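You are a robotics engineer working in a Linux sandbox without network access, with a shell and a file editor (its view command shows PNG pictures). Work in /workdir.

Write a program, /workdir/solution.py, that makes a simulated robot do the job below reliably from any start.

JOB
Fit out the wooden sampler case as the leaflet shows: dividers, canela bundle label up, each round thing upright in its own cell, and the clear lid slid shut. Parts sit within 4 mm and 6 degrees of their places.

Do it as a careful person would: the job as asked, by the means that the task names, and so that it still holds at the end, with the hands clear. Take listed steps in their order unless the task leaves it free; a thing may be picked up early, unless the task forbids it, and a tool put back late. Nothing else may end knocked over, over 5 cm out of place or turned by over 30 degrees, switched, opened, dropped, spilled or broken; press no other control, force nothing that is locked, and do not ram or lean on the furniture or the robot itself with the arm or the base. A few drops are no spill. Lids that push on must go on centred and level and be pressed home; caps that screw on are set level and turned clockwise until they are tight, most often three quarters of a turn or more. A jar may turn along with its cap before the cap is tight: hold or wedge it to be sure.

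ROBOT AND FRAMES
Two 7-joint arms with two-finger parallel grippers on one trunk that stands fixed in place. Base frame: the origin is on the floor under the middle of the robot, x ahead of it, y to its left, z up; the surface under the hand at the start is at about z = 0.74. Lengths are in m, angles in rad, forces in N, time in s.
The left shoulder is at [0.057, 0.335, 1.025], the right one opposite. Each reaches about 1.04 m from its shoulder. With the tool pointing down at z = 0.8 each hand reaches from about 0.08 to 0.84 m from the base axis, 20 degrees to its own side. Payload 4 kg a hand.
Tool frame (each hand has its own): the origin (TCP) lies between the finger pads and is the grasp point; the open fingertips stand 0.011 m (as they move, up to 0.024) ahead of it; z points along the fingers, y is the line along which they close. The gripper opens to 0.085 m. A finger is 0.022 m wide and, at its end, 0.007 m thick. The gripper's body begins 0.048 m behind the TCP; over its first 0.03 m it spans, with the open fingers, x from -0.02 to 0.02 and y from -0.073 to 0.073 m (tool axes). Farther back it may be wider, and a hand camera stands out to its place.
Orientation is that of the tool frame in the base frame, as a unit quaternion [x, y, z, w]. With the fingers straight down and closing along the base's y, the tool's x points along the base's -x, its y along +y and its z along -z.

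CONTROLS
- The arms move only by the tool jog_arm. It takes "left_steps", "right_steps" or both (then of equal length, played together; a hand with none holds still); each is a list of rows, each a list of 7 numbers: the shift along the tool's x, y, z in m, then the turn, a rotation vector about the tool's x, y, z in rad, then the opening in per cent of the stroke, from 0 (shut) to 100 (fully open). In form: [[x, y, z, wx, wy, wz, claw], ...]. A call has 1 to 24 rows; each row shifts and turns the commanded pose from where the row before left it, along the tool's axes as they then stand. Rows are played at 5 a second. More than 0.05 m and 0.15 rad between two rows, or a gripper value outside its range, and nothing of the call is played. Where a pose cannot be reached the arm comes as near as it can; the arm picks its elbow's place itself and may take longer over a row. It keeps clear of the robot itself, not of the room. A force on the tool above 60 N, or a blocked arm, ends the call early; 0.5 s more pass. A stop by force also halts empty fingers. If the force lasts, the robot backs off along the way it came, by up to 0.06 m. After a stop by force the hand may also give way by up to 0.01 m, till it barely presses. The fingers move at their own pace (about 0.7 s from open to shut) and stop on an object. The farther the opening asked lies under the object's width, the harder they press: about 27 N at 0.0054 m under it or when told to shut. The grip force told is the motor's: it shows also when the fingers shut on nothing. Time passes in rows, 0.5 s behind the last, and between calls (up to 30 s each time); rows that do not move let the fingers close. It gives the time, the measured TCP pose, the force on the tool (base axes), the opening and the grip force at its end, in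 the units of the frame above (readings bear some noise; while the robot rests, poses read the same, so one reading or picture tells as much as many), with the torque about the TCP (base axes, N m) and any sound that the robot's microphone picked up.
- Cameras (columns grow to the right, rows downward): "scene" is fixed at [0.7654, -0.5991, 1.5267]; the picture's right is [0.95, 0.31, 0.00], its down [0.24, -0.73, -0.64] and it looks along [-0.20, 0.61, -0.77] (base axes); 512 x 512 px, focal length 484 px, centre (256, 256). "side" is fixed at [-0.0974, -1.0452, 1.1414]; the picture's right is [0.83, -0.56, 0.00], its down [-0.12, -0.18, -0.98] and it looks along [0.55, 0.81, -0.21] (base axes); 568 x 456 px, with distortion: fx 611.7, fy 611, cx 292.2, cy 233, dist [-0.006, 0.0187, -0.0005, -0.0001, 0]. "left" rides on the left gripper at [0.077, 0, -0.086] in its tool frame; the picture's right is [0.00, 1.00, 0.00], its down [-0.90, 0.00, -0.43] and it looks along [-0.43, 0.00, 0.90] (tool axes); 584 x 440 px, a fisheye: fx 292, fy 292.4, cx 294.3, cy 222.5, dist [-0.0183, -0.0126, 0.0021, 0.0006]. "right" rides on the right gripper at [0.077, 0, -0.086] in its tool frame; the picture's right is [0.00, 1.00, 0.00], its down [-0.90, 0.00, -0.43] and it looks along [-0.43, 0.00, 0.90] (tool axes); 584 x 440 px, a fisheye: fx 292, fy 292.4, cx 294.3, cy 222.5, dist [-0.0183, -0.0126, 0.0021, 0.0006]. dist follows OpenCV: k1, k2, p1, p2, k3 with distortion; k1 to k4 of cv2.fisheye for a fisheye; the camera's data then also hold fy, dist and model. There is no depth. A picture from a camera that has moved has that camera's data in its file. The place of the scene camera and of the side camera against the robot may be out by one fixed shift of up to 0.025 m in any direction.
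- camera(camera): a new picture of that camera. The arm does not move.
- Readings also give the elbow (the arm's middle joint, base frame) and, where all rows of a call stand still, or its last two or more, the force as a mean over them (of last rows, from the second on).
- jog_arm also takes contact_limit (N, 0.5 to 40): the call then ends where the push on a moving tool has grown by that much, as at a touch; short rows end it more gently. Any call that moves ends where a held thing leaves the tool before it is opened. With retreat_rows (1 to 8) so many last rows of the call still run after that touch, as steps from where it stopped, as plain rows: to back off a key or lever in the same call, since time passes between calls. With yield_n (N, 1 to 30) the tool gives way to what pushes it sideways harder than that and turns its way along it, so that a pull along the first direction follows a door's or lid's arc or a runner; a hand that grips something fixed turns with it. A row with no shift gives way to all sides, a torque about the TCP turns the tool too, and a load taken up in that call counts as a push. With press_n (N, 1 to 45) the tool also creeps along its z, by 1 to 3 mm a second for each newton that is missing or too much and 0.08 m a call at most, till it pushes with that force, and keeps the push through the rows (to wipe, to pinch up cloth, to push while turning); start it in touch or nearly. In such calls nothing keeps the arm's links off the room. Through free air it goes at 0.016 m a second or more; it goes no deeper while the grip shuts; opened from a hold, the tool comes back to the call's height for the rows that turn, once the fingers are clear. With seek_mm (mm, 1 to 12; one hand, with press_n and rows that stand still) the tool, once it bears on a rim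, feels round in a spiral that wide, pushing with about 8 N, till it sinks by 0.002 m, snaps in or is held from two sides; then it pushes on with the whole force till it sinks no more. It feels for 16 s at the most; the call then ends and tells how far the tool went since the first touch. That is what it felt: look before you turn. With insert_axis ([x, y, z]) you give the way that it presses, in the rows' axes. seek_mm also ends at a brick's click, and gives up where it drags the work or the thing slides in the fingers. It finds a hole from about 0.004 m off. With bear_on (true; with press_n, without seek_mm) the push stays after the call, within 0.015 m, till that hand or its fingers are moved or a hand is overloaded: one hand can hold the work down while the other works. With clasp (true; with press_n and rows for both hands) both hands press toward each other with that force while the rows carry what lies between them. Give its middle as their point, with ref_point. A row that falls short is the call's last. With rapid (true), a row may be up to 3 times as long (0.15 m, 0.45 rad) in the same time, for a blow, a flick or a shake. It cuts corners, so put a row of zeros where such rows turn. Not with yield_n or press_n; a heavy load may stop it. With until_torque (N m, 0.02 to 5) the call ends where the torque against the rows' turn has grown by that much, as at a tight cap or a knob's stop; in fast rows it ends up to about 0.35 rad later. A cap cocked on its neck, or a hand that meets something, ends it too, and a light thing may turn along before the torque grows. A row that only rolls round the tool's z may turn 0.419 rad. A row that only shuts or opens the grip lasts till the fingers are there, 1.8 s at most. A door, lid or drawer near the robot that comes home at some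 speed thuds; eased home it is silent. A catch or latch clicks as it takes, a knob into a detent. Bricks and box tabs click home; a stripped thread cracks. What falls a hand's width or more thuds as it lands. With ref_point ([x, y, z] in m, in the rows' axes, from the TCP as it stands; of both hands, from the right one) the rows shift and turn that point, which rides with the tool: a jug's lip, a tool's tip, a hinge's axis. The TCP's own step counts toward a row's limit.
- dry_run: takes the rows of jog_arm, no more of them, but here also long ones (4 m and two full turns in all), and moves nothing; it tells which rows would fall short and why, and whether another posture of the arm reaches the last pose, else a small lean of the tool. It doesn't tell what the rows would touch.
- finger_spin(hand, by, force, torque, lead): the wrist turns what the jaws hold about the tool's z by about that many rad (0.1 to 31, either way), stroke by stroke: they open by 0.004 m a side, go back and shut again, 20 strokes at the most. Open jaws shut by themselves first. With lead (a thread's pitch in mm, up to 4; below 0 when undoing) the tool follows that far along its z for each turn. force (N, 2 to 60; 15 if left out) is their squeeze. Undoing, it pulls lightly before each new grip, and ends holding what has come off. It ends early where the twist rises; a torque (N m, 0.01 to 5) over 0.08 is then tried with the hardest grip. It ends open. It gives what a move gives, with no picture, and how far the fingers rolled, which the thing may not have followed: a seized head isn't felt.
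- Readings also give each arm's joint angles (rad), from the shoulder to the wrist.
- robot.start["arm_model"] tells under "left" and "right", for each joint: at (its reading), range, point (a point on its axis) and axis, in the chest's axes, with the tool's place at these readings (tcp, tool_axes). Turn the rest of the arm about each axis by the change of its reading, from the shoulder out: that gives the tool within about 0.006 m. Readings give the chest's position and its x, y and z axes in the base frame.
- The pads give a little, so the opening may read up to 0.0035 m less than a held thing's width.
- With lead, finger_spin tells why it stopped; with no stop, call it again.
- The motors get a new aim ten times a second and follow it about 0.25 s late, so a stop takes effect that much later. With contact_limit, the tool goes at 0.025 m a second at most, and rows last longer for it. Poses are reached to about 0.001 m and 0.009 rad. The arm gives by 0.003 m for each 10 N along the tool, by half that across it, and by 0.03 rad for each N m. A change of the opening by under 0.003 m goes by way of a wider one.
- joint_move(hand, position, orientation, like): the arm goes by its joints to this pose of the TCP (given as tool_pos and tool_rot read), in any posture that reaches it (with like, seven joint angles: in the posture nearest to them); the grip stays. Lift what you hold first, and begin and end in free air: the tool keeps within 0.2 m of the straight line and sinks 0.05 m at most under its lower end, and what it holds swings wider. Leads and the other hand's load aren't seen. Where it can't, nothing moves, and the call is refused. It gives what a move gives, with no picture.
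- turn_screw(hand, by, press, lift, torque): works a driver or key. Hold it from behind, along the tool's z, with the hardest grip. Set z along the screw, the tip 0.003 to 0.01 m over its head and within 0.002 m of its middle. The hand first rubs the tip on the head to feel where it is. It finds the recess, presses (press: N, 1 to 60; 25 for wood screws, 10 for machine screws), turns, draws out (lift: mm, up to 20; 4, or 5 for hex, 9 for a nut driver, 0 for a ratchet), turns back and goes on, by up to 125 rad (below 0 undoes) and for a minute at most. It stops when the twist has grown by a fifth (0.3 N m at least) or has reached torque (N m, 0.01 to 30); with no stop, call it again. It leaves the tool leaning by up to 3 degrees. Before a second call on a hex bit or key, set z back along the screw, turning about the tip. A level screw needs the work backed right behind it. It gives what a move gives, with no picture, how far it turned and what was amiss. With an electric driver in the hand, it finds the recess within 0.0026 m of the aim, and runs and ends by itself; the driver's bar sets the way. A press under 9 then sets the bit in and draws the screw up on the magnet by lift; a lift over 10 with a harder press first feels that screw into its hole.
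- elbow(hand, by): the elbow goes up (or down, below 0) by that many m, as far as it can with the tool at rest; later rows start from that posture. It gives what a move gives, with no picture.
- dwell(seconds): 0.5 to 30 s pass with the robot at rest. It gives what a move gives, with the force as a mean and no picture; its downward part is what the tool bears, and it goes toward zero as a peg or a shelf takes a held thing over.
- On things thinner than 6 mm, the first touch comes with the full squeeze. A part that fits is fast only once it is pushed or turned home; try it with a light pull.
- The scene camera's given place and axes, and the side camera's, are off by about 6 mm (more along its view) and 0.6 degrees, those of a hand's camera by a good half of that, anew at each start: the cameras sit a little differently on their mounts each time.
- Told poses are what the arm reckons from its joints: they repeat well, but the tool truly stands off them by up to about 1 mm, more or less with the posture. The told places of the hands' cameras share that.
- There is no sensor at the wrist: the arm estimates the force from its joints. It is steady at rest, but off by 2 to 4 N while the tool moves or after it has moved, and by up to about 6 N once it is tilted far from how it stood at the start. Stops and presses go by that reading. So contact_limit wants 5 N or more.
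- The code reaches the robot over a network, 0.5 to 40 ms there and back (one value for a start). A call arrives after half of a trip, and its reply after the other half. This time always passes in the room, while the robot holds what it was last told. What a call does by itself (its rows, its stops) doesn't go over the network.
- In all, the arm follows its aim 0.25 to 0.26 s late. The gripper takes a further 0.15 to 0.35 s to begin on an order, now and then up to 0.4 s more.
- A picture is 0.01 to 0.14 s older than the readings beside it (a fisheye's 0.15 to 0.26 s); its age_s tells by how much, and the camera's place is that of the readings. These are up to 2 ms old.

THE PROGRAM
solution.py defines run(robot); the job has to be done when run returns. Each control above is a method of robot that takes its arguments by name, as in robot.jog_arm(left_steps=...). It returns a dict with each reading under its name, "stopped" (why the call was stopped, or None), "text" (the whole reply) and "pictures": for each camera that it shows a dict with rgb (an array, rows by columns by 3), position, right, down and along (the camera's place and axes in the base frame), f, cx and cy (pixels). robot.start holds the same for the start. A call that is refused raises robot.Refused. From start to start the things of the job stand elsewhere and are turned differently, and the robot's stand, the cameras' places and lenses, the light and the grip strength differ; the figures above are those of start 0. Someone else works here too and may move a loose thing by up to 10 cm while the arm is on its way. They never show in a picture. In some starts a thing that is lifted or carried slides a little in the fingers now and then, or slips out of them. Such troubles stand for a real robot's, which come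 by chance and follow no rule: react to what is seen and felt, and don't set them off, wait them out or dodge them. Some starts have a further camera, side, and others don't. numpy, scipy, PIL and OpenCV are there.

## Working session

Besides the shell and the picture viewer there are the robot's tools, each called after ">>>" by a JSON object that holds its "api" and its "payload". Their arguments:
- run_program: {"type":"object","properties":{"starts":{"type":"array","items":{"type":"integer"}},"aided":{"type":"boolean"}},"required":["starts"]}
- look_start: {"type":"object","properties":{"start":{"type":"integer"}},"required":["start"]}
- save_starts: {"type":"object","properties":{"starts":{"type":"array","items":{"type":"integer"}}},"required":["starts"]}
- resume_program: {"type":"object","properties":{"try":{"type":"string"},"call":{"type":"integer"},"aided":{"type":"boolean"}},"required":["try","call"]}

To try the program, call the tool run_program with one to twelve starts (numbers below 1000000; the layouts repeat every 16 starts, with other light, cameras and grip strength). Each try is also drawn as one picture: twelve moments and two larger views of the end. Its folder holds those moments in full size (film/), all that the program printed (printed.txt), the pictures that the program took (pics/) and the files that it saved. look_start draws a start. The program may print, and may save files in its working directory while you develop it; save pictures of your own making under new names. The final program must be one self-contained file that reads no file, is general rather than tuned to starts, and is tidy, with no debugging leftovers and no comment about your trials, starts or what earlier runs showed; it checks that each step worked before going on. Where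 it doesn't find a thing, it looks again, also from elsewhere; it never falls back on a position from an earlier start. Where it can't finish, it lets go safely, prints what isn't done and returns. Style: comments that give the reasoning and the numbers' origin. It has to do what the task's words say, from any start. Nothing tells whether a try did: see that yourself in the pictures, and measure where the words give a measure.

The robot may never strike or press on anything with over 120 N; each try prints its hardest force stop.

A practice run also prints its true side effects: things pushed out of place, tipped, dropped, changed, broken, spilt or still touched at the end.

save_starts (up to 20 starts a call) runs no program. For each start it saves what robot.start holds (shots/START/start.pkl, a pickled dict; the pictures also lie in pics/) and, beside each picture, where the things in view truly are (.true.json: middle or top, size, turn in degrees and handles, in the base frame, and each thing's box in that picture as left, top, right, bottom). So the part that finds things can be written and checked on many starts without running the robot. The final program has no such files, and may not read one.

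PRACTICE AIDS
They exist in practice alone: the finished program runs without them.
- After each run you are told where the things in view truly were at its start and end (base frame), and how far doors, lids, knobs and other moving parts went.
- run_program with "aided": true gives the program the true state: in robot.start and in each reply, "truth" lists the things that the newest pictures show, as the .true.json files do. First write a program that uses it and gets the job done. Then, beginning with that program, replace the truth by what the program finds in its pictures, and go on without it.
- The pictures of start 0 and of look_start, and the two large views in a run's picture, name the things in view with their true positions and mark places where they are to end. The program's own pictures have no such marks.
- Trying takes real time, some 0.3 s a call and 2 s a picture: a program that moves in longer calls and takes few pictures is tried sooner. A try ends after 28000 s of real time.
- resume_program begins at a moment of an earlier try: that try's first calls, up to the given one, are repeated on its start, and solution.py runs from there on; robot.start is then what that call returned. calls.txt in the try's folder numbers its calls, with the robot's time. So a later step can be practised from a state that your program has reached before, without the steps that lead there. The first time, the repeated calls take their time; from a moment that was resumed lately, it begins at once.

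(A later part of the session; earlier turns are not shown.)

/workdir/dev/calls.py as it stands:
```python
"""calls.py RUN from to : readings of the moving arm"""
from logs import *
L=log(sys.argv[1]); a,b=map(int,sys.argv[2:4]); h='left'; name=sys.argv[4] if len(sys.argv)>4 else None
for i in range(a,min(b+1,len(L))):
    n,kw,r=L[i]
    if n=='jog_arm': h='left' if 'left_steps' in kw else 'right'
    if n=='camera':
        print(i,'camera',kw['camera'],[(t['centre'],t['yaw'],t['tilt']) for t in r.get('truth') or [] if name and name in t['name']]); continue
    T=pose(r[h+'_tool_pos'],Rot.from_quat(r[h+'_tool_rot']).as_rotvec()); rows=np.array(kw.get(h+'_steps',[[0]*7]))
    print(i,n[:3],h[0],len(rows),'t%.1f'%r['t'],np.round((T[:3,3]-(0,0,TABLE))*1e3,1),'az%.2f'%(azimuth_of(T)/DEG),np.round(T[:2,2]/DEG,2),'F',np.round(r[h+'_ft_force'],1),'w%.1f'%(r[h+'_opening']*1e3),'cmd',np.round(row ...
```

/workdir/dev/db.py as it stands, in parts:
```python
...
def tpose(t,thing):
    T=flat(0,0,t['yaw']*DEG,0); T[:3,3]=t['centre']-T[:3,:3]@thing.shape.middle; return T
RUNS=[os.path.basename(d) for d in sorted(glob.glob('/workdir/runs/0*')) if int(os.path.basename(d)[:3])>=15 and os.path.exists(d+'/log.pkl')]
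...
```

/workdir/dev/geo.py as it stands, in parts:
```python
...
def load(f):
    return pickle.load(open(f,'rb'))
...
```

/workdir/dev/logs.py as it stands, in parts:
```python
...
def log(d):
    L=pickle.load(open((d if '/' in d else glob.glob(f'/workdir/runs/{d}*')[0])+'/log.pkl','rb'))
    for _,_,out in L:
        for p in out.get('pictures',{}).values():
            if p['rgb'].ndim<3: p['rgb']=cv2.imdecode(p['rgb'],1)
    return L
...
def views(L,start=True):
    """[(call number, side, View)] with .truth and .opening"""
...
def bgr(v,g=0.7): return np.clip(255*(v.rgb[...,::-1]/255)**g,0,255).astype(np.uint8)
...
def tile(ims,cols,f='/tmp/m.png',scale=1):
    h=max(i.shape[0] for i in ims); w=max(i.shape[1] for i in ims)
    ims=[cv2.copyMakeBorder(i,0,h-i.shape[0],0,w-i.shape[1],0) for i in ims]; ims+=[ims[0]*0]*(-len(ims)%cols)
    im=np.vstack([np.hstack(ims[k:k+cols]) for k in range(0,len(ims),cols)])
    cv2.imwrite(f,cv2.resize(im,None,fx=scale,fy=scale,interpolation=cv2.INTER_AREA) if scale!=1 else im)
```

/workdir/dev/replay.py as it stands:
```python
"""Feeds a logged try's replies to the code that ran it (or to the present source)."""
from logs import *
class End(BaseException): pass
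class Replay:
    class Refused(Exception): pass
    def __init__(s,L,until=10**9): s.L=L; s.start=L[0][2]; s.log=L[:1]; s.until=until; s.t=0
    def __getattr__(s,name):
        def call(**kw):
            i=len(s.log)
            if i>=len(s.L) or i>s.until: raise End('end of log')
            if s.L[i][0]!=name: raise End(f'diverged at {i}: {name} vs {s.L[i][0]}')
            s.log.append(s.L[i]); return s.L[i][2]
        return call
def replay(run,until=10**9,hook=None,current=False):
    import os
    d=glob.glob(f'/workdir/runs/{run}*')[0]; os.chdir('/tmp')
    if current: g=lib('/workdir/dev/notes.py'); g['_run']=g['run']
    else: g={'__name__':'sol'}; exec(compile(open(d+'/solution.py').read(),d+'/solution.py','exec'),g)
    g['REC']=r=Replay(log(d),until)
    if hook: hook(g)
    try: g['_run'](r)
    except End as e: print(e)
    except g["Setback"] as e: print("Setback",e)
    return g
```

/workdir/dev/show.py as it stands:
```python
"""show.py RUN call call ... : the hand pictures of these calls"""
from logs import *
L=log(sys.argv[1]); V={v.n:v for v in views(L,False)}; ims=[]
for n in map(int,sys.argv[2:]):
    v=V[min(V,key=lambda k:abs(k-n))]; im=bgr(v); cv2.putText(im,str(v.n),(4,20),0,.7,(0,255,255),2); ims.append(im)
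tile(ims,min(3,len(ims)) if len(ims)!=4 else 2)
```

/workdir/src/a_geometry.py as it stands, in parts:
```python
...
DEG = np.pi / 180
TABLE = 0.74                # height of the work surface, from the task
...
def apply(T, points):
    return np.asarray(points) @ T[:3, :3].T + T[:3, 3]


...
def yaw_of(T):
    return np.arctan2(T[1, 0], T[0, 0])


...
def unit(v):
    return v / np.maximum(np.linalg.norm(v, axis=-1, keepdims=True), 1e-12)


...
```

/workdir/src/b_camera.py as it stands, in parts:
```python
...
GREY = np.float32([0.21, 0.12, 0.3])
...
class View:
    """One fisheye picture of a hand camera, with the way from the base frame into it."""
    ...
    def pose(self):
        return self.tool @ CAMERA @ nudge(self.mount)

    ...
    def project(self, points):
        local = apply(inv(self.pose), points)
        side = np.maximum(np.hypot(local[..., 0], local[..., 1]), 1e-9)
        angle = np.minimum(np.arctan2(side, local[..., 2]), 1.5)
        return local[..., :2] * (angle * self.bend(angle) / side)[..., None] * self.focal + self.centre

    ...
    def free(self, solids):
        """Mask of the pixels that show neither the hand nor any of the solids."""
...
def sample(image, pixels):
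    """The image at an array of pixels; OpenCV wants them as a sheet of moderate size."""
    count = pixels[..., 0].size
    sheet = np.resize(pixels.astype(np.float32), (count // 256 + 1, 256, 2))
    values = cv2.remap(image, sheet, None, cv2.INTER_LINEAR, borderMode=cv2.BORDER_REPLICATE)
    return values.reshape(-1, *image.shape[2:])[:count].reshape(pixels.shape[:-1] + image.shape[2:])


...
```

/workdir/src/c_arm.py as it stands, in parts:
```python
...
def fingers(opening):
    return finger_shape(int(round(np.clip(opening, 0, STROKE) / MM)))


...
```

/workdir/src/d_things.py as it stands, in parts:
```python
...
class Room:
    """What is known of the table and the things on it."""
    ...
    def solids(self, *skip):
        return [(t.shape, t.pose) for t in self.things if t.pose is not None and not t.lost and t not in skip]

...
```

```bash
cd /workdir; head -40 runs/021_start72/notes.txt | cut -c1-125; cd dev; python3 calls.py 021_start72 30 50 case | cut -c1-220; python3 show.py 021_start72 35 46 
```

```text
 25 watch    case         0.709 d[ -0.1  -7.4   0.0   0.0   0.0  -0.1] err[ -1.0  -7.7   0.0] yaw   -0 tilt 0/0
 28 watch    case         0.739 d[  1.2   6.5   0.0   0.0   0.0   0.3] err[  0.2  -1.2   0.0] yaw    0 tilt 0/0
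 32 watch    case         0.957 d[  0.5   0.1   0.0   0.0   0.0  -0.1] err[  0.3   0.0   0.0] yaw   -0 tilt 0/0
 43 dragged  case         8.800 d[-52.6 -38.9   0.0   0.0   0.0   0.1] err[ -2.4 -73.8   0.0] yaw  -31 tilt 0/0
 46 watch    case         0.174 d[  0.8   7.1   0.0   0.0   0.0  -2.3] err[  2.2 -67.3   0.0] yaw  -33 tilt 0/0
 46 SETBACK the case is not where it was
 54 watch    case         0.883 d[  0.2  -0.6   0.0   0.0   0.0   0.0] err[ -0.3   0.2   0.0] yaw    0 tilt 0/0
 62 dragged  case         8.800 d[ 32.0 -88.1   0.0   0.0   0.0  -0.0] err[ -1.0   2.9   0.0] yaw    0 tilt 0/0
 65 watch    case         0.882 d[  0.4  -3.2   0.0   0.0   0.0   0.1] err[  0.4  -0.4   0.0] yaw    0 tilt 0/0
 68 watch    canela bundl 0.865 d[  1.0   1.4   0.0   0.0   0.0   0.4] err[  2.4  -0.1   0.0] yaw    1 tilt 0/0
 72 bias     canela bundl 0.780 d[ -0.0  -0.0   1.1   0.0   0.0   0.0] err[  2.3  -0.0   0.2] yaw    0 tilt 6/6
 75 watch    case         0.828 d[  1.1  -8.5   0.0   0.0   0.0   0.1] err[  1.5  -8.9   0.0] yaw    0 tilt 0/0
 75 load0.84 canela bundl 0.808 d[ -0.4   0.0   0.2  -0.0  -0.0  -0.0] err[  1.9   0.1  -1.3] yaw    0 tilt 0/0
 77 watch    case         0.778 d[ -0.5   0.6   0.0   0.0   0.0  -0.0] err[  1.0  -8.4   0.0] yaw    0 tilt 0/0
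 77 load0.83 canela bundl 0.808 d[  0.1   0.0   0.0   0.0  -0.0   0.0] err[  2.3  -0.5  -1.0] yaw    0 tilt 0/0
 80 watch    case         0.933 d[ -0.0  -3.6   0.0   0.0   0.0   0.2] err[  0.9 -11.9   0.0] yaw    0 tilt 0/0
 80 load0.83 canela bundl 0.833 d[ -0.0  -0.0   0.1   0.0  -0.0   0.0] err[  2.0   0.2  -1.1] yaw    0 tilt 0/0
 82 watch    case         0.844 d[  0.1   0.6   0.0   0.0   0.0  -0.0] err[  1.0 -11.4   0.0] yaw    0 tilt 0/0
 82 load0.80 canela bundl 0.803 d[  0.0   0.0   0.0   0.0  -0.0   0.0] err[  1.6  -0.2  -1.0] yaw    1 tilt 0/0
 88 watch    case         0.450 d[  0.0  -3.6   0.0   0.0   0.0  -0.5] err[  1.2 -15.0   0.0] yaw   -0 tilt 0/0
 88 SETBACK the case is not where it was
 99 watch    case         0.747 d[ -1.3   1.4   0.0   0.0   0.0  -0.1] err[  0.4  -1.3   0.0] yaw    0 tilt 0/0
 99 still    canela bundl 0.886 d[ -2.8  -6.1   0.0   0.0   0.0   0.4] err[ -0.5 -30.6   0.0] yaw    0 tilt 0/0
105 watch    case         0.761 d[  0.3  -0.0   0.0   0.0   0.0   0.1] err[  0.6  -1.4   0.0] yaw    0 tilt 0/0
105 still    canela bundl 0.634 d[ -2.7  -2.0   0.0   0.0   0.0  -1.0] err[ -0.8 -29.5   0.0] yaw   -2 tilt 0/0
105 trace    canela bundl 0.998 d[  2.7  29.1   4.4  -8.3  -8.2 179.2] err[ -2.9  -0.5   3.9] yaw   -1 tilt 0/7
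109 trace    canela bundl 0.922 d[ -0.9  -1.0  30.3 -174.4  -0.7  -8.1] err[ -2.2  -0.2  -0.6] yaw   -0 tilt 0/180
109 located  canela bundl 0.000 d[  0.0   0.0   0.0   0.0   0.0   0.0] err[  0.5   0.2   0.0] yaw   -1 tilt 0/0
111 watch    canela bundl 0.884 d[  0.6  -0.5   0.0  -0.0   0.0   0.0] err[  1.1  -0.3   0.0] yaw   -0 tilt 0/0
115 bias     canela bundl 0.859 d[ -0.2  -0.0   1.3   0.0   0.0   0.0] err[  0.8  -0.5   1.3] yaw   -1 tilt 0/0
118 watch    case         0.814 d[  0.0  -7.2   0.0   0.0   0.0  -0.1] err[  0.7  -8.5   0.0] yaw    0 tilt 0/0
118 load0.86 canela bundl 0.859 d[  0.0  -0.0  -0.2  -0.0   0.0  -0.0] err[  0.8  -0.0   0.2] yaw   -1 tilt 0/0
120 watch    case         0.773 d[ -0.0   1.1   0.0   0.0   0.0   0.1] err[  0.6  -7.4   0.0] yaw    0 tilt 0/0
120 load0.82 canela bundl 0.823 d[  0.1   0.0  -0.3  -0.0  -0.0   0.0] err[  0.8   0.1  -0.6] yaw    0 tilt 0/0
126 watch    case         0.771 d[ -0.1  -4.1   0.0   0.0   0.0  -0.0] err[  0.5 -11.6   0.0] yaw    0 tilt 0/0
126 load0.88 canela bundl 0.877 d[  0.1  -0.0  -0.2   0.0  -0.0   0.0] err[  0.9  -0.3  -0.4] yaw    0 tilt 0/0
128 watch    case         0.760 d[  0.1   0.9   0.0   0.0   0.0  -0.0] err[  0.6 -10.7   0.0] yaw    0 tilt 0/0
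128 load0.88 canela bundl 0.858 d[  0.1  -0.0  -0.2  -0.0  -0.0   0.0] err[  1.2  -0.1  -0.3] yaw    0 tilt 0/0
133 watch    case         0.690 d[ -0.3  10.1   0.0   0.0   0.0   0.1] err[  0.2  -0.6   0.0] yaw    0 tilt 0/0
133 SETBACK the case has been moved
30 jog l 1 t57.6 [680.4 130.5 114.6] az-14.25 [0.01 0.11] F [ 0.3 -0.5 -1. ] w25.6 cmd [-0.  -0.  -0.7]  
31 jog l 2 t58.5 [680.5 130.4 114.8] az-14.25 [0.01 0.11] F [ 0.4 -0.7 -1.3] w25.6 cmd [0. 0. 0.]  
32 camera left [([0.661, 0.054, 0.768], -14.0, 0)]
33 jog l 7 t60.5 [680.3 131.7  83.7] az-14.25 [0.01 0.11] F [ 0.8 -0.2 -1.3] w25.6 cmd [-0.2 -0.6 30.3]  
34 jog l 3 t61.6 [680.3 131.5  85. ] az-14.25 [0.01 0.11] F [ 0.4 -0.7 -1.6] w25.6 cmd [ 0.2  0.6 -0.8]  
35 jog l 7 t63.5 [680.4 131.6  68.4] az-14.25 [0.01 0.11] F [-0.4 -0.7 -0.4] w25.6 cmd [ 0.   0.  16.5]  
36 jog l 1 t64.8 [680.4 131.7  68.6] az-14.14 [-0. -0.] F [-1.4 -0.6  6.6] w8.8 cmd [0. 0. 0.]  
37 jog l 24 t70.1 [724.8  85.2  68.6] az-64.17 [-0.06 -0.1 ] F [-0.3  0.7 -0.7] w8.8 cmd [65.1  8.5 -0. ]  
38 jog l 24 t75.5 [715.7  12.2  68.7] az-116.40 [0.04 0.16] F [ 1.1 -1.8 -1.1] w8.8 cmd [75.9  9.5 -0. ]  
39 jog l 24 t81.6 [652.7 -34.2  68.8] az-168.64 [ 0.13 -0.1 ] F [-1.2 -1.3  0.5] w8.8 cmd [81.3  3.4 -0. ]  
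40 jog l 24 t87.0 [575.8 -19.6  68.8] az138.89 [ 0.03 -0.25] F [-0.2 -0.8 -0.8] w8.8 cmd [79.9 -4.5 -0. ]  
41 jog l 24 t92.4 [545.4  23.6  68.5] az106.83 [ 0.28 -0.2 ] F [ 0.6 -4.9  5.5] w8.8 cmd [72.6 -8.3  0. ]  
42 jog l 24 t97.7 [544.3  49.   68. ] az106.58 [ 0.23 -0.46] F [ 0.6 -7.2 13.8] w8.8 cmd [65.3 -4.9 -0. ]  
43 jog l 24 t103.0 [544.1  77.7  66.7] az106.83 [ 0.51 -0.66] F [ 1.  -8.6 25.2] w8.8 cmd [58.1  2.5 -0. ]  
44 jog l 1 t105.7 [543.9  77.9  66.7] az107.41 [-0.37  0.27] F [ 0.2 -0.3 -1.4] w25.6 cmd [0. 0. 0.]  
45 jog l 8 t107.8 [541.9  81.   96.1] az107.25 [-0.44  0.18] F [ 0.3 -0.6 -2.1] w25.6 cmd [ -0.  -0. -45.]  
46 camera left [([0.62, 0.101, 0.768], 107.0, 0)]
47 jog l 1 t109.2 [542.   80.8  97.3] az107.25 [-0.44  0.18] F [ 0.1 -0.7 -2. ] w25.6 cmd [-0. -0. -1.]  
48 joi l 1 t119.1 [619.8 105.6 115. ] az-13.89 [-0.24 -0.09] F [ 0.6 -0.6 -1. ] w25.6 cmd [0. 0. 0.]  
49 jog l 8 t121.3 [533.8  67.6 221.8] az-29.80 [-0.11  0.03] F [ 0.1 -0.5 -1.9] w85.2 cmd [ -66.3   65.7 -107.8]  
50 camera left [([0.669, 0.116, 0.768], 102.0, 0)]
```

View /tmp/m.png

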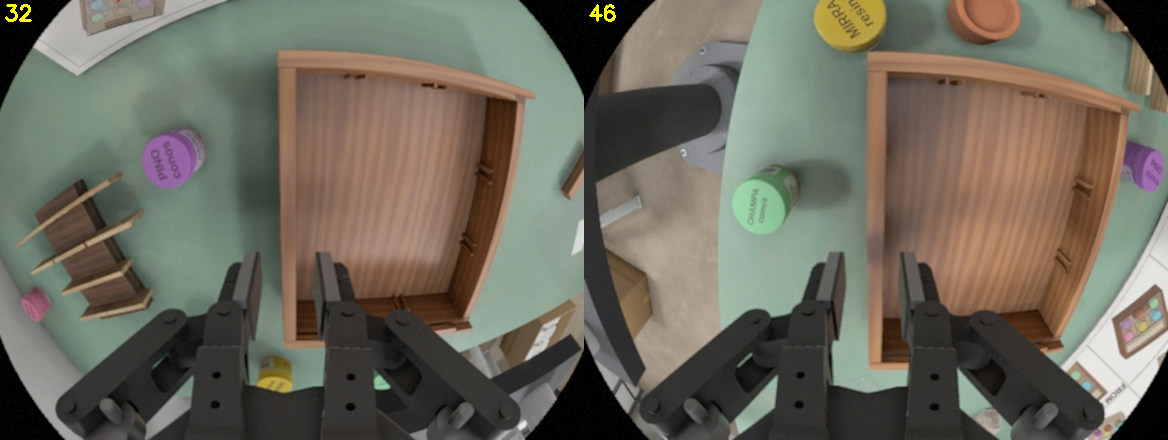

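```bash
cd /workdir && head -12 runs/021_start77/notes.txt | cut -c1-125; head -22 runs/021_start79/notes.txt | cut -c1-125; cd dev; python3 - <<'EOF'
from logs import *
L=log('021_start77'); print([(v.n,v.side) for v in views(L,False)][:16])
EOF
python3 show.py 021_start77 1 8 21 30
```

```text
 25 watch    case         0.775 d[ -0.2   1.9   0.0   0.0   0.0   0.0] err[  0.0  -0.9   0.0] yaw    0 tilt 0/0
 28 watch    case         0.875 d[ -0.1   0.4   0.0   0.0   0.0  -0.0] err[ -0.1  -0.6   0.0] yaw    0 tilt 0/0
 30 watch    case         0.999 d[ -0.5   0.6   0.0   0.0   0.0   0.1] err[ -0.2   0.4   0.0] yaw    0 tilt 0/0
 30 still    canela bundl 0.411 d[  1.0   2.0   0.0   0.0   0.0  -1.8] err[372.2  26.8   0.0] yaw  -10 tilt 0/0
 30 trace    canela bundl 0.401 d[ 20.4 -108.3  39.9   0.6 174.4 -31.7] err[-392.7 -90.9  46.8] yaw   -8 tilt 0/159
 52 trace    canela bundl 0.414 d[-375.5 -14.2  34.4 175.9  13.5   1.8] err[ -3.5   1.4  -0.4] yaw    0 tilt 0/176
 52 SETBACK the canela bundle is nowhere to be seen
 55 watch    case         1.000 d[  0.0   0.0   0.0   0.0   0.0  -0.0] err[ -0.2   0.4   0.0] yaw    0 tilt 0/0
 55 still    canela bundl 0.396 d[  0.4   1.8   0.0   0.0   0.0  -1.6] err[371.6  26.0   0.0] yaw  -10 tilt 0/0
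 55 trace    canela bundl 0.413 d[ 46.2 -133.2  30.7 -110.2   2.8   0.3] err[421.1  12.7 -91.5] yaw  -10 tilt 0/110
 76 trace    canela bundl 0.343 d[-376.7 -17.5   1.3  -3.4   0.8   8.4] err[ -5.1  -2.4   1.1] yaw   -0 tilt 0/4
 76 SETBACK the canela bundle is nowhere to be seen
 26 watch    case         0.966 d[ -0.3   0.5   0.0   0.0   0.0  -0.2] err[ -0.4  -1.3   0.0] yaw   -0 tilt 0/0
 29 watch    case         0.970 d[ -0.0   0.6   0.0   0.0   0.0   0.2] err[ -0.4  -0.7   0.0] yaw   -0 tilt 0/0
 32 watch    canela bundl 0.839 d[  0.7   1.0   0.0   0.0   0.0  -0.0] err[  1.6  -0.5   0.0] yaw    0 tilt 0/0
 36 bias     canela bundl 0.715 d[  0.1   0.0  -1.0   0.0   0.0   0.0] err[  1.6  -0.7  -1.0] yaw    0 tilt 0/0
 39 watch    case         0.977 d[ -0.5  -0.7   0.0   0.0   0.0  -0.0] err[ -0.8  -1.3   0.0] yaw   -0 tilt 0/0
 39 load0.73 canela bundl 0.734 d[  0.1   0.0  -0.1  -0.0   0.0  -0.0] err[  2.3  -0.6  -0.1] yaw   -0 tilt 0/0
 41 watch    case         0.921 d[  0.3   0.1   0.0   0.0   0.0   0.1] err[ -0.5  -1.2   0.0] yaw   -0 tilt 0/0
 41 load0.74 canela bundl 0.735 d[  0.1   0.0   0.0  -0.0   0.0  -0.0] err[  2.6  -0.5  -0.3] yaw   -0 tilt 0/0
 46 SETBACK no free way for the right arm
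 53 watch    case         0.997 d[  0.4   2.5   0.0   0.0   0.0   0.0] err[  0.4  -0.6   0.0] yaw   -0 tilt 0/0
 53 still    canela bundl 0.990 d[ -2.3 -14.2   0.0   0.0   0.0   0.3] err[  0.4  -0.9   0.0] yaw    0 tilt 0/0
 59 watch    case         0.998 d[  0.2   0.1   0.0   0.0   0.0   0.0] err[  0.6  -0.5   0.0] yaw    0 tilt 0/0
 59 still    canela bundl 0.990 d[ -2.1 -12.1   0.0   0.0   0.0  -0.1] err[  0.4  -0.9   0.0] yaw    0 tilt 0/0
 66 watch    case         0.999 d[ -0.2  -0.2   0.0   0.0   0.0   0.0] err[  0.5  -0.7   0.0] yaw    0 tilt 0/0
 66 still    canela bundl 0.990 d[ -1.8 -10.3   0.0   0.0   0.0   0.2] err[ -0.2  -0.6   0.0] yaw    0 tilt 0/0
 72 watch    case         0.998 d[ -0.1   0.7   0.0   0.0   0.0  -0.3] err[  0.3  -0.1   0.0] yaw   -0 tilt 0/0
 72 still    canela bundl 0.990 d[ -1.8 -10.1   0.0   0.0   0.0  -0.0] err[ -0.1   0.3   0.0] yaw    0 tilt 0/0
 79 watch    case         0.998 d[ -0.1   0.2   0.0   0.0   0.0   0.2] err[  0.3   0.1   0.0] yaw   -0 tilt 0/0
 79 still    canela bundl 1.000 d[ -1.9  -9.4   0.0   0.0   0.0  -0.0] err[ -0.1   0.3   0.0] yaw    0 tilt 0/0
 88 watch    case         0.998 d[  0.4  -0.5   0.0   0.0   0.0   0.1] err[  0.6  -0.4   0.0] yaw    0 tilt 0/0
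 88 still    canela bundl 1.000 d[ -1.8  -9.3   0.0   0.0   0.0  -0.1] err[  0.3  -0.2   0.0] yaw    0 tilt 0/0
 94 watch    case         0.998 d[ -0.0  -0.3   0.0   0.0   0.0   0.1] err[  0.6  -0.7   0.0] yaw    0 tilt 0/0
[(1, 'right'), (2, 'left'), (7, 'right'), (12, 'left'), (17, 'left'), (23, 'right'), (25, 'right'), (28, 'left'), (30, 'left'), (36, 'right'), (41, 'left'), (46, 'left'), (52, 'right'), (55, 'left'), (61, 'right'), (65, 'left')]
```

View /tmp/m.png

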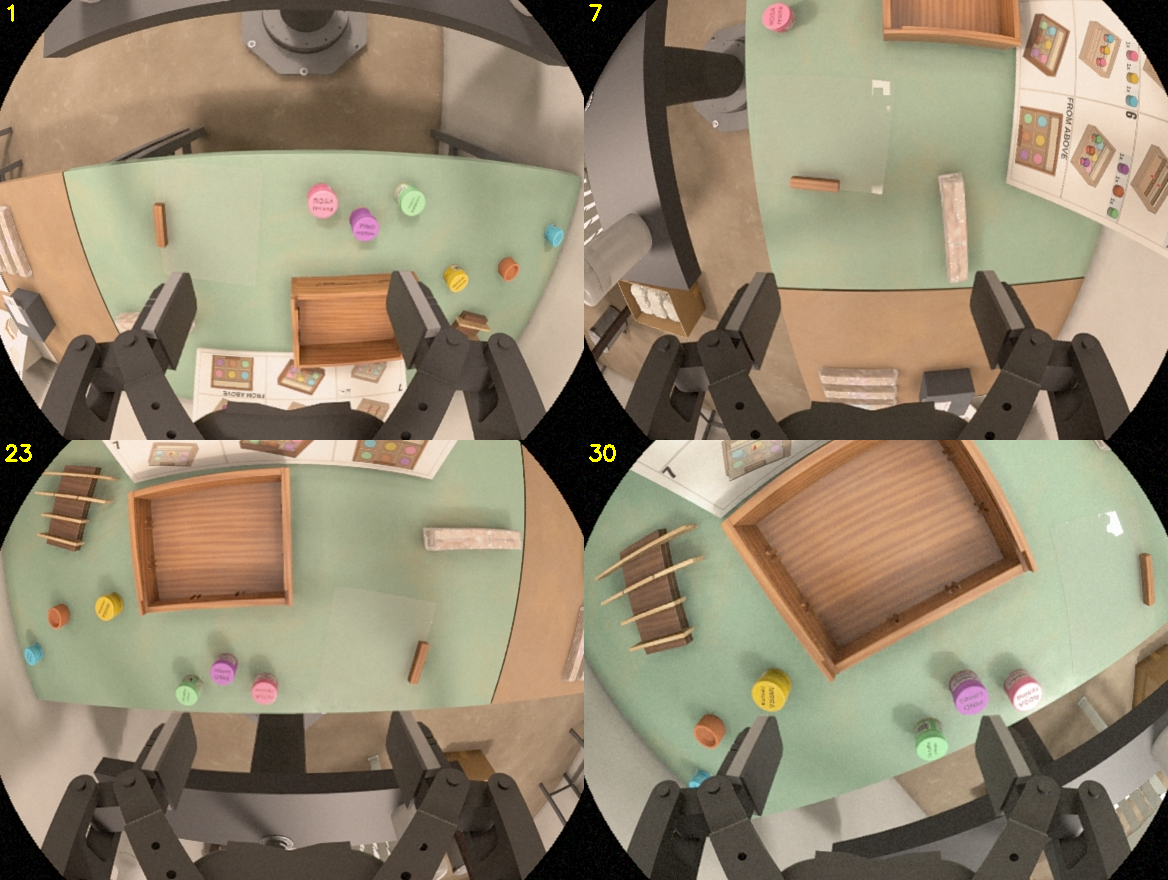

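>>> {"api": "save_starts", "payload": {"starts": [100,101,102,103,104,105,106,107,108,109,110,111,112,113,114,115,116,117,118,119]}}

```text
shots/100: start.pkl, pics/000_scene.true.json, pics/000_right.true.json, pics/000_left.true.json, pics/000_side.true.json
shots/101: start.pkl, pics/000_scene.true.json, pics/000_right.true.json, pics/000_left.true.json, pics/000_side.true.json
shots/102: start.pkl, pics/000_scene.true.json, pics/000_right.true.json, pics/000_left.true.json, pics/000_side.true.json
shots/103: start.pkl, pics/000_scene.true.json, pics/000_right.true.json, pics/000_left.true.json, pics/000_side.true.json
shots/104: start.pkl, pics/000_scene.true.json, pics/000_right.true.json, pics/000_left.true.json, pics/000_side.true.json
shots/105: start.pkl, pics/000_scene.true.json, pics/000_right.true.json, pics/000_left.true.json, pics/000_side.true.json
shots/106: start.pkl, pics/000_scene.true.json, pics/000_right.true.json, pics/000_left.true.json, pics/000_side.true.json
shots/107: start.pkl, pics/000_scene.true.json, pics/000_right.true.json, pics/000_left.true.json, pics/000_side.true.json
shots/108: start.pkl, pics/000_scene.true.json, pics/000_right.true.json, pics/000_left.true.json, pics/000_side.true.json
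shots/109: start.pkl, pics/000_scene.true.json, pics/000_right.true.json, pics/000_left.true.json, pics/000_side.true.json
shots/110: start.pkl, pics/000_scene.true.json, pics/000_right.true.json, pics/000_left.true.json, pics/000_side.true.json
shots/111: start.pkl, pics/000_scene.true.json, pics/000_right.true.json, pics/000_left.true.json, pics/000_side.true.json
shots/112: start.pkl, pics/000_scene.true.json, pics/000_right.true.json, pics/000_left.true.json, pics/000_side.true.json
shots/113: start.pkl, pics/000_scene.true.json, pics/000_right.true.json, pics/000_left.true.json, pics/000_side.true.json
shots/114: start.pkl, pics/000_scene.true.json, pics/000_right.true.json, pics/000_left.true.json, pics/000_side.true.json
shots/115: start.pkl, pics/000_scene.true.json, pics/000_right.true.json, pics/000_left.true.json, pics/000_side.true.json
shots/116: start.pkl, pics/000_scene.true.json, pics/000_right.true.json, pics/000_left.true.json, pics/000_side.true.json
shots/117: start.pkl, pics/000_scene.true.json, pics/000_right.true.json, pics/000_left.true.json, pics/000_side.true.json
shots/118: start.pkl, pics/000_scene.true.json, pics/000_right.true.json, pics/000_left.true.json, pics/000_side.true.json
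shots/119: start.pkl, pics/000_scene.true.json, pics/000_right.true.json, pics/000_left.true.json, pics/000_side.true.json
```

```bash
cd /workdir; ls shots | tr '\n' ' '; ls shots/100 shots/100/pics; head -c 600 shots/100/pics/000_right.true.json
```

```text
0 1 10 100 101 102 103 104 105 106 107 108 109 11 110 111 112 113 114 115 116 117 118 119 12 13 14 15 2 3 4 5 6 7 8 9 shots/100:
pics
start.pkl

shots/100/pics:
000_left.json
000_left.png
000_left.true.json
000_right.json
000_right.png
000_right.true.json
000_scene.json
000_scene.png
000_scene.true.json
000_side.json
000_side.png
000_side.true.json
{"time_s": 0.0, "things": [{"name": "wooden sampler case", "centre": [0.444, 0.056, 0.768], "size": [0.204, 0.168, 0.056], "yaw": 179.0, "tilt": 0, "foot_top_z": [0.74, 0.796], "box": [334, 70, 477, 220]}, {"name": "plain long divider", "centre": [0.66, 0.353, 0.76], "size": [0.185, 0.004, 0.024], "yaw": -75.0, "tilt": 0, "foot_top_z": [0.748, 0.772], "box": [470, 246, 539, 278]}, {"name": "slotted long divider", "centre": [0.625, 0.344, 0.76], "size": [0.185, 0.004, 0.024], "yaw": -75.0, "tilt": 0, "foot_top_z": [0.748, 0.772], "box": [471, 232, 541, 265]}, {"name": "short divider", "centre":
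```

```bash
cd /workdir/dev && cat > t_colour.py <<'EOF'
"""Tints of the things' tops in all pictures with truth -> /tmp/tints.pkl"""
from db import *
import json
NAMES={'case':'wooden sampler case','canela bundle':'canela bar bundle','copal tin':'copal resin tin','mirra tin':'mirra resin tin','rosa tin':'rosa resin tin','champa tub':'champa cone tub','pino tub':'pino cone tub','clay burner':'clay cone burner','lid':'clear sliding lid','divider holder':'divider holder'}
R=Room(); rng=np.random.default_rng(0); out=[]
def collect(tag,v,truth):
    for th in (R.bundle,*R.pots,R.lid,R.holder,R.case):
        for t in truth:
            if t['name']!=NAMES[th.name] or t['tilt']: continue
            T=tpose(t,th)
            if T[2,3]>TABLE+.002: continue
            if th in R.pots: a=rng.uniform(0,7,150); p=np.c_[np.cos(a),np.sin(a),0*a]*np.sqrt(rng.random((150,1)))*.015+(0,0,th.height)
            elif th is R.bundle: p=rng.uniform((-.08,-.009,.034),(.08,.009,.034),(150,3))
            elif th is R.lid: p=rng.uniform((-.028,-.003,.0185),(.028,.003,.0185),(150,3))
            elif th is R.holder: p=rng.uniform((-.033,-.004,.017),(.033,.004,.017),(150,3))+np.c_[np.zeros(150),rng.integers(-1,2,150)*.036,np.zeros(150)]
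            else: p=rng.uniform((-.06,-.05,.006),(.06,.05,.006),(150,3))
            P=apply(T,p); px=v.project(P); ok=sample(v.free([]),px)>.9
            if ok.mean()<.8 or unit(v.eye-P.mean(0))[2]<.6: continue
            out.append((tag,th.name,sample(v.tint,px)[ok],v.gain))
for d in sorted(glob.glob('/workdir/shots/*')):
    st=pickle.load(open(d+'/start.pkl','rb'))
    for h in('left','right'):
        v=View(st['pictures'][h],pose(st[h+'_tool_pos'],Rot.from_quat(st[h+'_tool_rot']).as_rotvec()),np.zeros(6),fingers(.085))
        collect('s'+os.path.basename(d),v,json.load(open(d+f'/pics/000_{h}.true.json'))['things'])
seen=set()
for d in sorted(glob.glob('/workdir/runs/0*'))[::-1]:
    n=d.split('start')[1]
    if n in seen or not os.path.exists(d+'/log.pkl') or int(os.path.basename(d)[:3])<7: continue
    L=log(d)[:45]; V=[v for v in views(L,False) if v.truth]
    if len(V)<3: continue
    seen.add(n)
    for v in V[:9]: collect('r'+n,v,v.truth)
pickle.dump(out,open('/tmp/tints.pkl','wb'))
EOF
time python3 t_colour.py; cat > t_colour2.py <<'EOF'
from logs import *
out=pickle.load(open('/tmp/tints.pkl','rb')); R=Room()
def like(x,colour):
    tint,spread,gloss=np.float32(colour[0]),np.float32(colour[1]),colour[2]
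    off,paler=(x-tint)/spread,(GREY-tint)/spread
    off-=np.clip(off@paler/(paler@paler+1e-6),0,gloss)[...,None]*paler
    return np.exp(-.5*np.sum(off*off,-1))
for th in (R.bundle,*R.pots,R.lid,R.holder,R.case):
    rows=[o for o in out if o[1]==th.name]; med=np.array([np.median(o[2],0) for o in rows]); lk=np.array([like(o[2],th.colour).mean() for o in rows])
    print('%-14s n%3d'%(th.name,len(rows)),'p2',np.percentile(med,2,0).round(2),'p50',np.median(med,0).round(2),'p98',np.percentile(med,98,0).round(2),'in',np.mean([o[2].std(0) for o in rows],0).round(2),'like',np.percentile(lk,[0,5,50]).round(2),th.colour)
    for k in np.argsort(lk)[:3]: print('       ',rows[k][0],med[k].round(2),'%.2f gain %.2f'%(lk[k],rows[k][3]))
EOF
python3 t_colour2.py
```

```text
canela bundle  n102 p2 [-0.02 -0.02 -0.26] p50 [ 0.02 -0.   -0.05] p98 [0.3  0.02 0.1 ] in [0.15 0.07 0.21] like [0.12 0.13 0.19] ((0.29, 0.09, 0), (0.09, 0.07, 0.35), 0)
        s119 [0.02 0.01 0.01] 0.12 gain 0.98
        r71 [ 0.02  0.   -0.03] 0.12 gain 1.03
        r79 [ 0.    0.   -0.05] 0.13 gain 0.85
copal tin      n159 p2 [-0.57  0.19 -0.01] p50 [-0.47  0.32  0.17] p98 [-0.06  0.35  0.42] in [0.05 0.02 0.08] like [0.56 0.77 0.93] ((-0.54, 0.34, 0.1), (0.13, 0.13, 0.45), 0.55)
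        r39 [-0.02  0.24  0.49] 0.56 gain 1.14
        r70 [-0.04  0.21  0.44] 0.65 gain 1.04
        s8 [-0.25  0.13  0.11] 0.68 gain 0.67
mirra tin      n172 p2 [ 0.26 -1.19 -0.13] p50 [ 0.37 -0.93  0.1 ] p98 [ 0.41 -0.21  0.39] in [0.03 0.12 0.09] like [0.55 0.72 0.88] ((0.38, -1.05, 0.1), (0.11, 0.25, 0.45), 0.65)
        s2 [ 0.28 -0.56 -0.11] 0.55 gain 0.92
        r34 [ 0.4  -1.26 -0.06] 0.61 gain 1.03
        s108 [ 0.4  -1.06 -0.15] 0.64 gain 1.03
rosa tin       n156 p2 [ 0.47  0.28 -0.54] p50 [ 0.76  0.4  -0.21] p98 [0.92 0.45 0.11] in [0.06 0.03 0.09] like [0.04 0.69 0.9 ] ((0.85, 0.42, -0.25), (0.13, 0.09, 0.45), 0.55)
        r77 [0.14 0.24 0.29] 0.04 gain 0.91
        r77 [0.2  0.25 0.36] 0.08 gain 0.93
        s109 [ 0.28  0.27 -0.01] 0.30 gain 0.67
champa tub     n164 p2 [-0.26 -0.2   0.11] p50 [-0.22 -0.17  0.32] p98 [-0.08 -0.04  0.48] in [0.03 0.02 0.07] like [0.01 0.6  0.9 ] ((-0.22, -0.17, 0.3), (0.08, 0.08, 0.35), 0.1)
        s8 [0.04 0.07 0.13] 0.01 gain 0.67
        s109 [-0.02  0.04  0.13] 0.07 gain 0.67
        s8 [-0.02  0.01  0.1 ] 0.10 gain 0.65
clay burner    n157 p2 [ 0.72 -0.29 -0.86] p50 [ 0.78 -0.26 -0.49] p98 [ 0.83 -0.24 -0.26] in [0.06 0.05 0.15] like [0.5  0.63 0.85] ((0.8, -0.28, -0.55), (0.09, 0.09, 0.6), 0.1)
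        s102 [ 0.66 -0.23 -0.41] 0.50 gain 0.85
        r47 [ 0.81 -0.27 -0.6 ] 0.52 gain 1.12
        s2 [ 0.7  -0.24 -0.52] 0.53 gain 0.92
pino tub       n149 p2 [ 0.62  0.65 -0.7 ] p50 [ 0.68  0.74 -0.41] p98 [ 0.74  0.81 -0.18] in [0.08 0.08 0.1 ] like [0.43 0.61 0.86] ((0.68, 0.75, -0.4), (0.13, 0.13, 0.45), 0.15)
        s113 [ 0.64  0.69 -0.69] 0.43 gain 0.89
        s14 [ 0.56  0.61 -0.14] 0.49 gain 1.23
        s104 [ 0.66  0.72 -0.44] 0.52 gain 0.99
lid            n124 p2 [ 0.24 -0.21 -0.46] p50 [ 0.5  -0.1  -0.23] p98 [0.57 0.02 0.08] in [0.03 0.02 0.05] like [0.02 0.22 0.85] ((0.52, -0.14, -0.3), (0.13, 0.13, 0.55), 0)
        s118 [ 0.15  0.02 -0.05] 0.02 gain 0.96
        s14 [0.19 0.01 0.15] 0.03 gain 1.23
        r70 [0.26 0.04 0.08] 0.05 gain 1.04
divider holder n156 p2 [ 0.37 -0.16 -1.07] p50 [ 0.47 -0.03 -0.76] p98 [ 0.54  0.08 -0.37] in [0.03 0.03 0.1 ] like [0.23 0.31 0.72] ((0.48, -0.02, -0.8), (0.12, 0.12, 0.45), 0)
        r34 [ 0.36  0.1  -0.35] 0.23 gain 1.17
        r70 [ 0.42 -0.15 -0.38] 0.25 gain 0.82
        s100 [ 0.42 -0.15 -0.4 ] 0.26 gain 0.89
case           n175 p2 [ 0.5  -0.27 -0.56] p50 [ 0.57 -0.16 -0.33] p98 [ 0.64 -0.08 -0.1 ] in [0.02 0.04 0.1 ] like [0.58 0.86 0.93] ((0.62, -0.2, -0.6), (0.17, 0.2, 0.8), 0.2)
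        r55 [ 0.53 -0.04 -0.15] 0.58 gain 1.27
        r60 [ 0.58 -0.14 -0.63] 0.67 gain 0.94
        r67 [ 0.5  -0.08 -0.02] 0.83 gain 1.01
real	0m16.041s
user	0m15.432s
sys	0m0.456s
```

```bash
cd /workdir/dev && sed -i "s/T=flat(0,0,t\['yaw'\]\*DEG,0); T/T=flat(0,0,(t['yaw']+90*('bundle' in t['name']))*DEG,0); T/" db.py && python3 t_colour.py && python3 t_colour2.py | head -4; python3 - <<'EOF'
from logs import *
out=pickle.load(open('/tmp/tints.pkl','rb'))
import collections
D=collections.defaultdict(list)
for o in out:
    if 'bundle' in o[1]: D[o[0]].append(o[2])
for k,v in D.items():
    x=np.concatenate(v); print(k,len(v),np.median(x,0).round(2),x.std(0).round(2),end=' | ')
EOF
```

```text
canela bundle  n 97 p2 [0.24 0.08 0.04] p50 [0.28 0.09 0.13] p98 [0.31 0.11 0.28] in [0.03 0.02 0.06] like [0.33 0.65 0.85] ((0.29, 0.09, 0), (0.09, 0.07, 0.35), 0)
        r70 [0.16 0.1  0.23] 0.33 gain 0.74
        r71 [0.24 0.08 0.25] 0.48 gain 0.88
        r39 [0.28 0.11 0.37] 0.53 gain 1.19
s0 1 [0.29 0.09 0.01] [0.02 0.02 0.06] | s1 1 [0.24 0.09 0.09] [0.02 0.01 0.03] | s10 1 [0.29 0.08 0.08] [0.02 0.01 0.05] | s100 1 [0.29 0.08 0.14] [0.03 0.02 0.06] | s101 1 [0.29 0.1  0.06] [0.02 0.02 0.07] | s103 2 [0.27 0.11 0.22] [0.02 0.02 0.07] | s106 1 [0.29 0.09 0.15] [0.03 0.02 0.07] | s108 1 [0.29 0.1  0.17] [0.03 0.02 0.06] | s110 1 [0.3  0.1  0.14] [0.02 0.02 0.07] | s111 1 [0.29 0.09 0.04] [0.03 0.01 0.06] | s112 1 [0.29 0.08 0.07] [0.03 0.01 0.06] | s115 1 [0.28 0.11 0.09] [0.02 0.02 0.07] | s119 2 [0.31 0.09 0.18] [0.02 0.02 0.13] | s14 1 [0.28 0.1  0.11] [0.03 0.01 0.07] | s3 1 [0.27 0.09 0.18] [0.03 0.01 0.07] | s4 1 [0.29 0.09 0.06] [0.02 0.02 0.06] | s7 2 [0.29 0.1  0.22] [0.03 0.02 0.07] | r79 4 [0.27 0.08 0.09] [0.02 0.02 0.07] | r77 2 [0.27 0.09 0.12] [0.03 0.02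 0.07] | r72 1 [0.27 0.09 0.06] [0.05 0.02 0.1 ] | r70 1 [0.16 0.1  0.23] [0.02 0.03 0.03] | r67 4 [0.27 0.09 0.07] [0.03 0.02 0.07] | r66 2 [0.29 0.08 0.11] [0.03 0.02 0.08] | r76 3 [0.29 0.09 0.12] [0.02 0.02 0.06] | r64 3 [0.26 0.09 0.13] [0.03 0.02 0.07] | r71 8 [0.28 0.09 0.19] [0.05 0.02 0.07] | r39 6 [0.28 0.11 0.23] [0.03 0.02 0.1 ] | r36 5 [0.29 0.1  0.17] [0.03 0.02 0.08] | r33 3 [0.28 0.09 0.12] [0.03 0.02 0.05] | r60 3 [0.29 0.09 0.12] [0.03 0.01 0.06] | r55 5 [0.29 0.1  0.2 ] [0.03 0.02 0.07] | r54 1 [0.31 0.09 0.17] [0.02 0.02 0.06] | r51 4 [0.26 0.09 0.06] [0.03 0.02 0.07] | r47 2 [0.3  0.09 0.12] [0.03 0.02 0.1 ] | r46 2 [0.28 0.09 0.11] [0.03 0.02 0.07] | r45 2 [0.28 0.08 0.12] [0.03 0.02 0.06] | r44 2 [0.29 0.09 0.14] [0.03 0.01 0.06] | r43 2 [0.28 0.08 0.09] [0.02 0.02 0.07] | r42 2 [0.29 0.08 0.09] [0.04 0.02 0.06] | r41 2 [0.28 0.09 0.1 ] [0.03 0.01 0.07] | r40 1 [0.28 0.08 0.06] [0.04 0.01 0.07] | r38 1 [0.28 0.08 0.16] [0.03 0.02 0.05] | r37 2 [0.29 0.09 0.12] [0.02 0.02 0.07] | r35 2 [0.27 0.09 0.07] [0.03 0.02 0.07] | r34 1 [0.29 0.08 0.09] [0.02 0.02 0.07] | r32 1 [0.29 0.09 0.03] [0.05 0.02 0.08] | 
```

```bash
cd /workdir/dev && cat > t_find.py <<'EOF'
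from replay import *
def hook(g):
    s0=g['Room'].search; f0=g['fit']
    def search(s,thing,views,*a,**k):
        r=s0(s,thing,views,*a,**k); print(thing.name,'%.2f'%r[0],r[1][:2,3],round(yaw_of(r[1])/DEG),s.area); g['VIEWS']=views; return r
    g['Room'].search=search
    def fit(*a,**k):
        r=f0(*a,**k); print('    fit %.2f'%r[1],r[0][:2,3]); return r
    g['fit']=fit
g=replay(sys.argv[1],until=24,hook=hook)
room=g['JOB'].room; ims=[]
for v in g['VIEWS']:
    im=bgr(v); m=v.free(room.solids(room.bundle,room.walls)); im[m<.5]//=2; ims.append(im)
tile(ims,3,scale=.75)
EOF
python3 t_find.py 021_start77
```

```text
case 0.67 [0.652 0.055] 90 [ 0.375  0.996 -0.438  0.564]
    fit 0.67 [0.653 0.053]
leaflet 0.32 [ 0.676 -0.38 ] -81 [ 0.375  0.996 -0.438  0.561]
divider holder 0.47 [0.751 0.31 ] 66 [ 0.375  0.996 -0.438  0.561]
    fit 0.64 [0.753 0.309]
    fit 0.64 [0.753 0.309]
    fit 0.59 [0.753 0.309]
    fit 0.90 [0.753 0.309]
    fit 0.85 [0.753 0.309]
    fit 0.90 [0.753 0.309]
copal tin 0.73 [0.499 0.478] 0 [ 0.375  0.996 -0.438  0.561]
    fit 1.00 [0.498 0.479]
mirra tin 0.85 [0.574 0.235] 0 [ 0.375  0.996 -0.438  0.561]
    fit 1.00 [0.575 0.234]
rosa tin 0.73 [ 0.436 -0.008] 0 [ 0.375  0.996 -0.438  0.561]
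    fit 0.99 [ 0.435 -0.008]
champa tub 0.82 [0.433 0.112] 0 [ 0.375  0.996 -0.438  0.561]
    fit 1.00 [0.432 0.113]
clay burner 0.69 [0.568 0.361] 0 [ 0.375  0.996 -0.438  0.561]
    fit 0.89 [0.569 0.364]
pino tub 0.84 [0.469 0.052] 0 [ 0.375  0.996 -0.438  0.561]
    fit 1.00 [0.469 0.051]
canela bundle 0.34 [0.691 0.553] 0 [ 0.375  0.996 -0.438  0.561]
    fit 0.18 [0.706 0.578]
lid 0.75 [ 0.475 -0.245] 174 [ 0.375  0.996 -0.438  0.561]
    fit 0.93 [ 0.475 -0.245]
end of log
```

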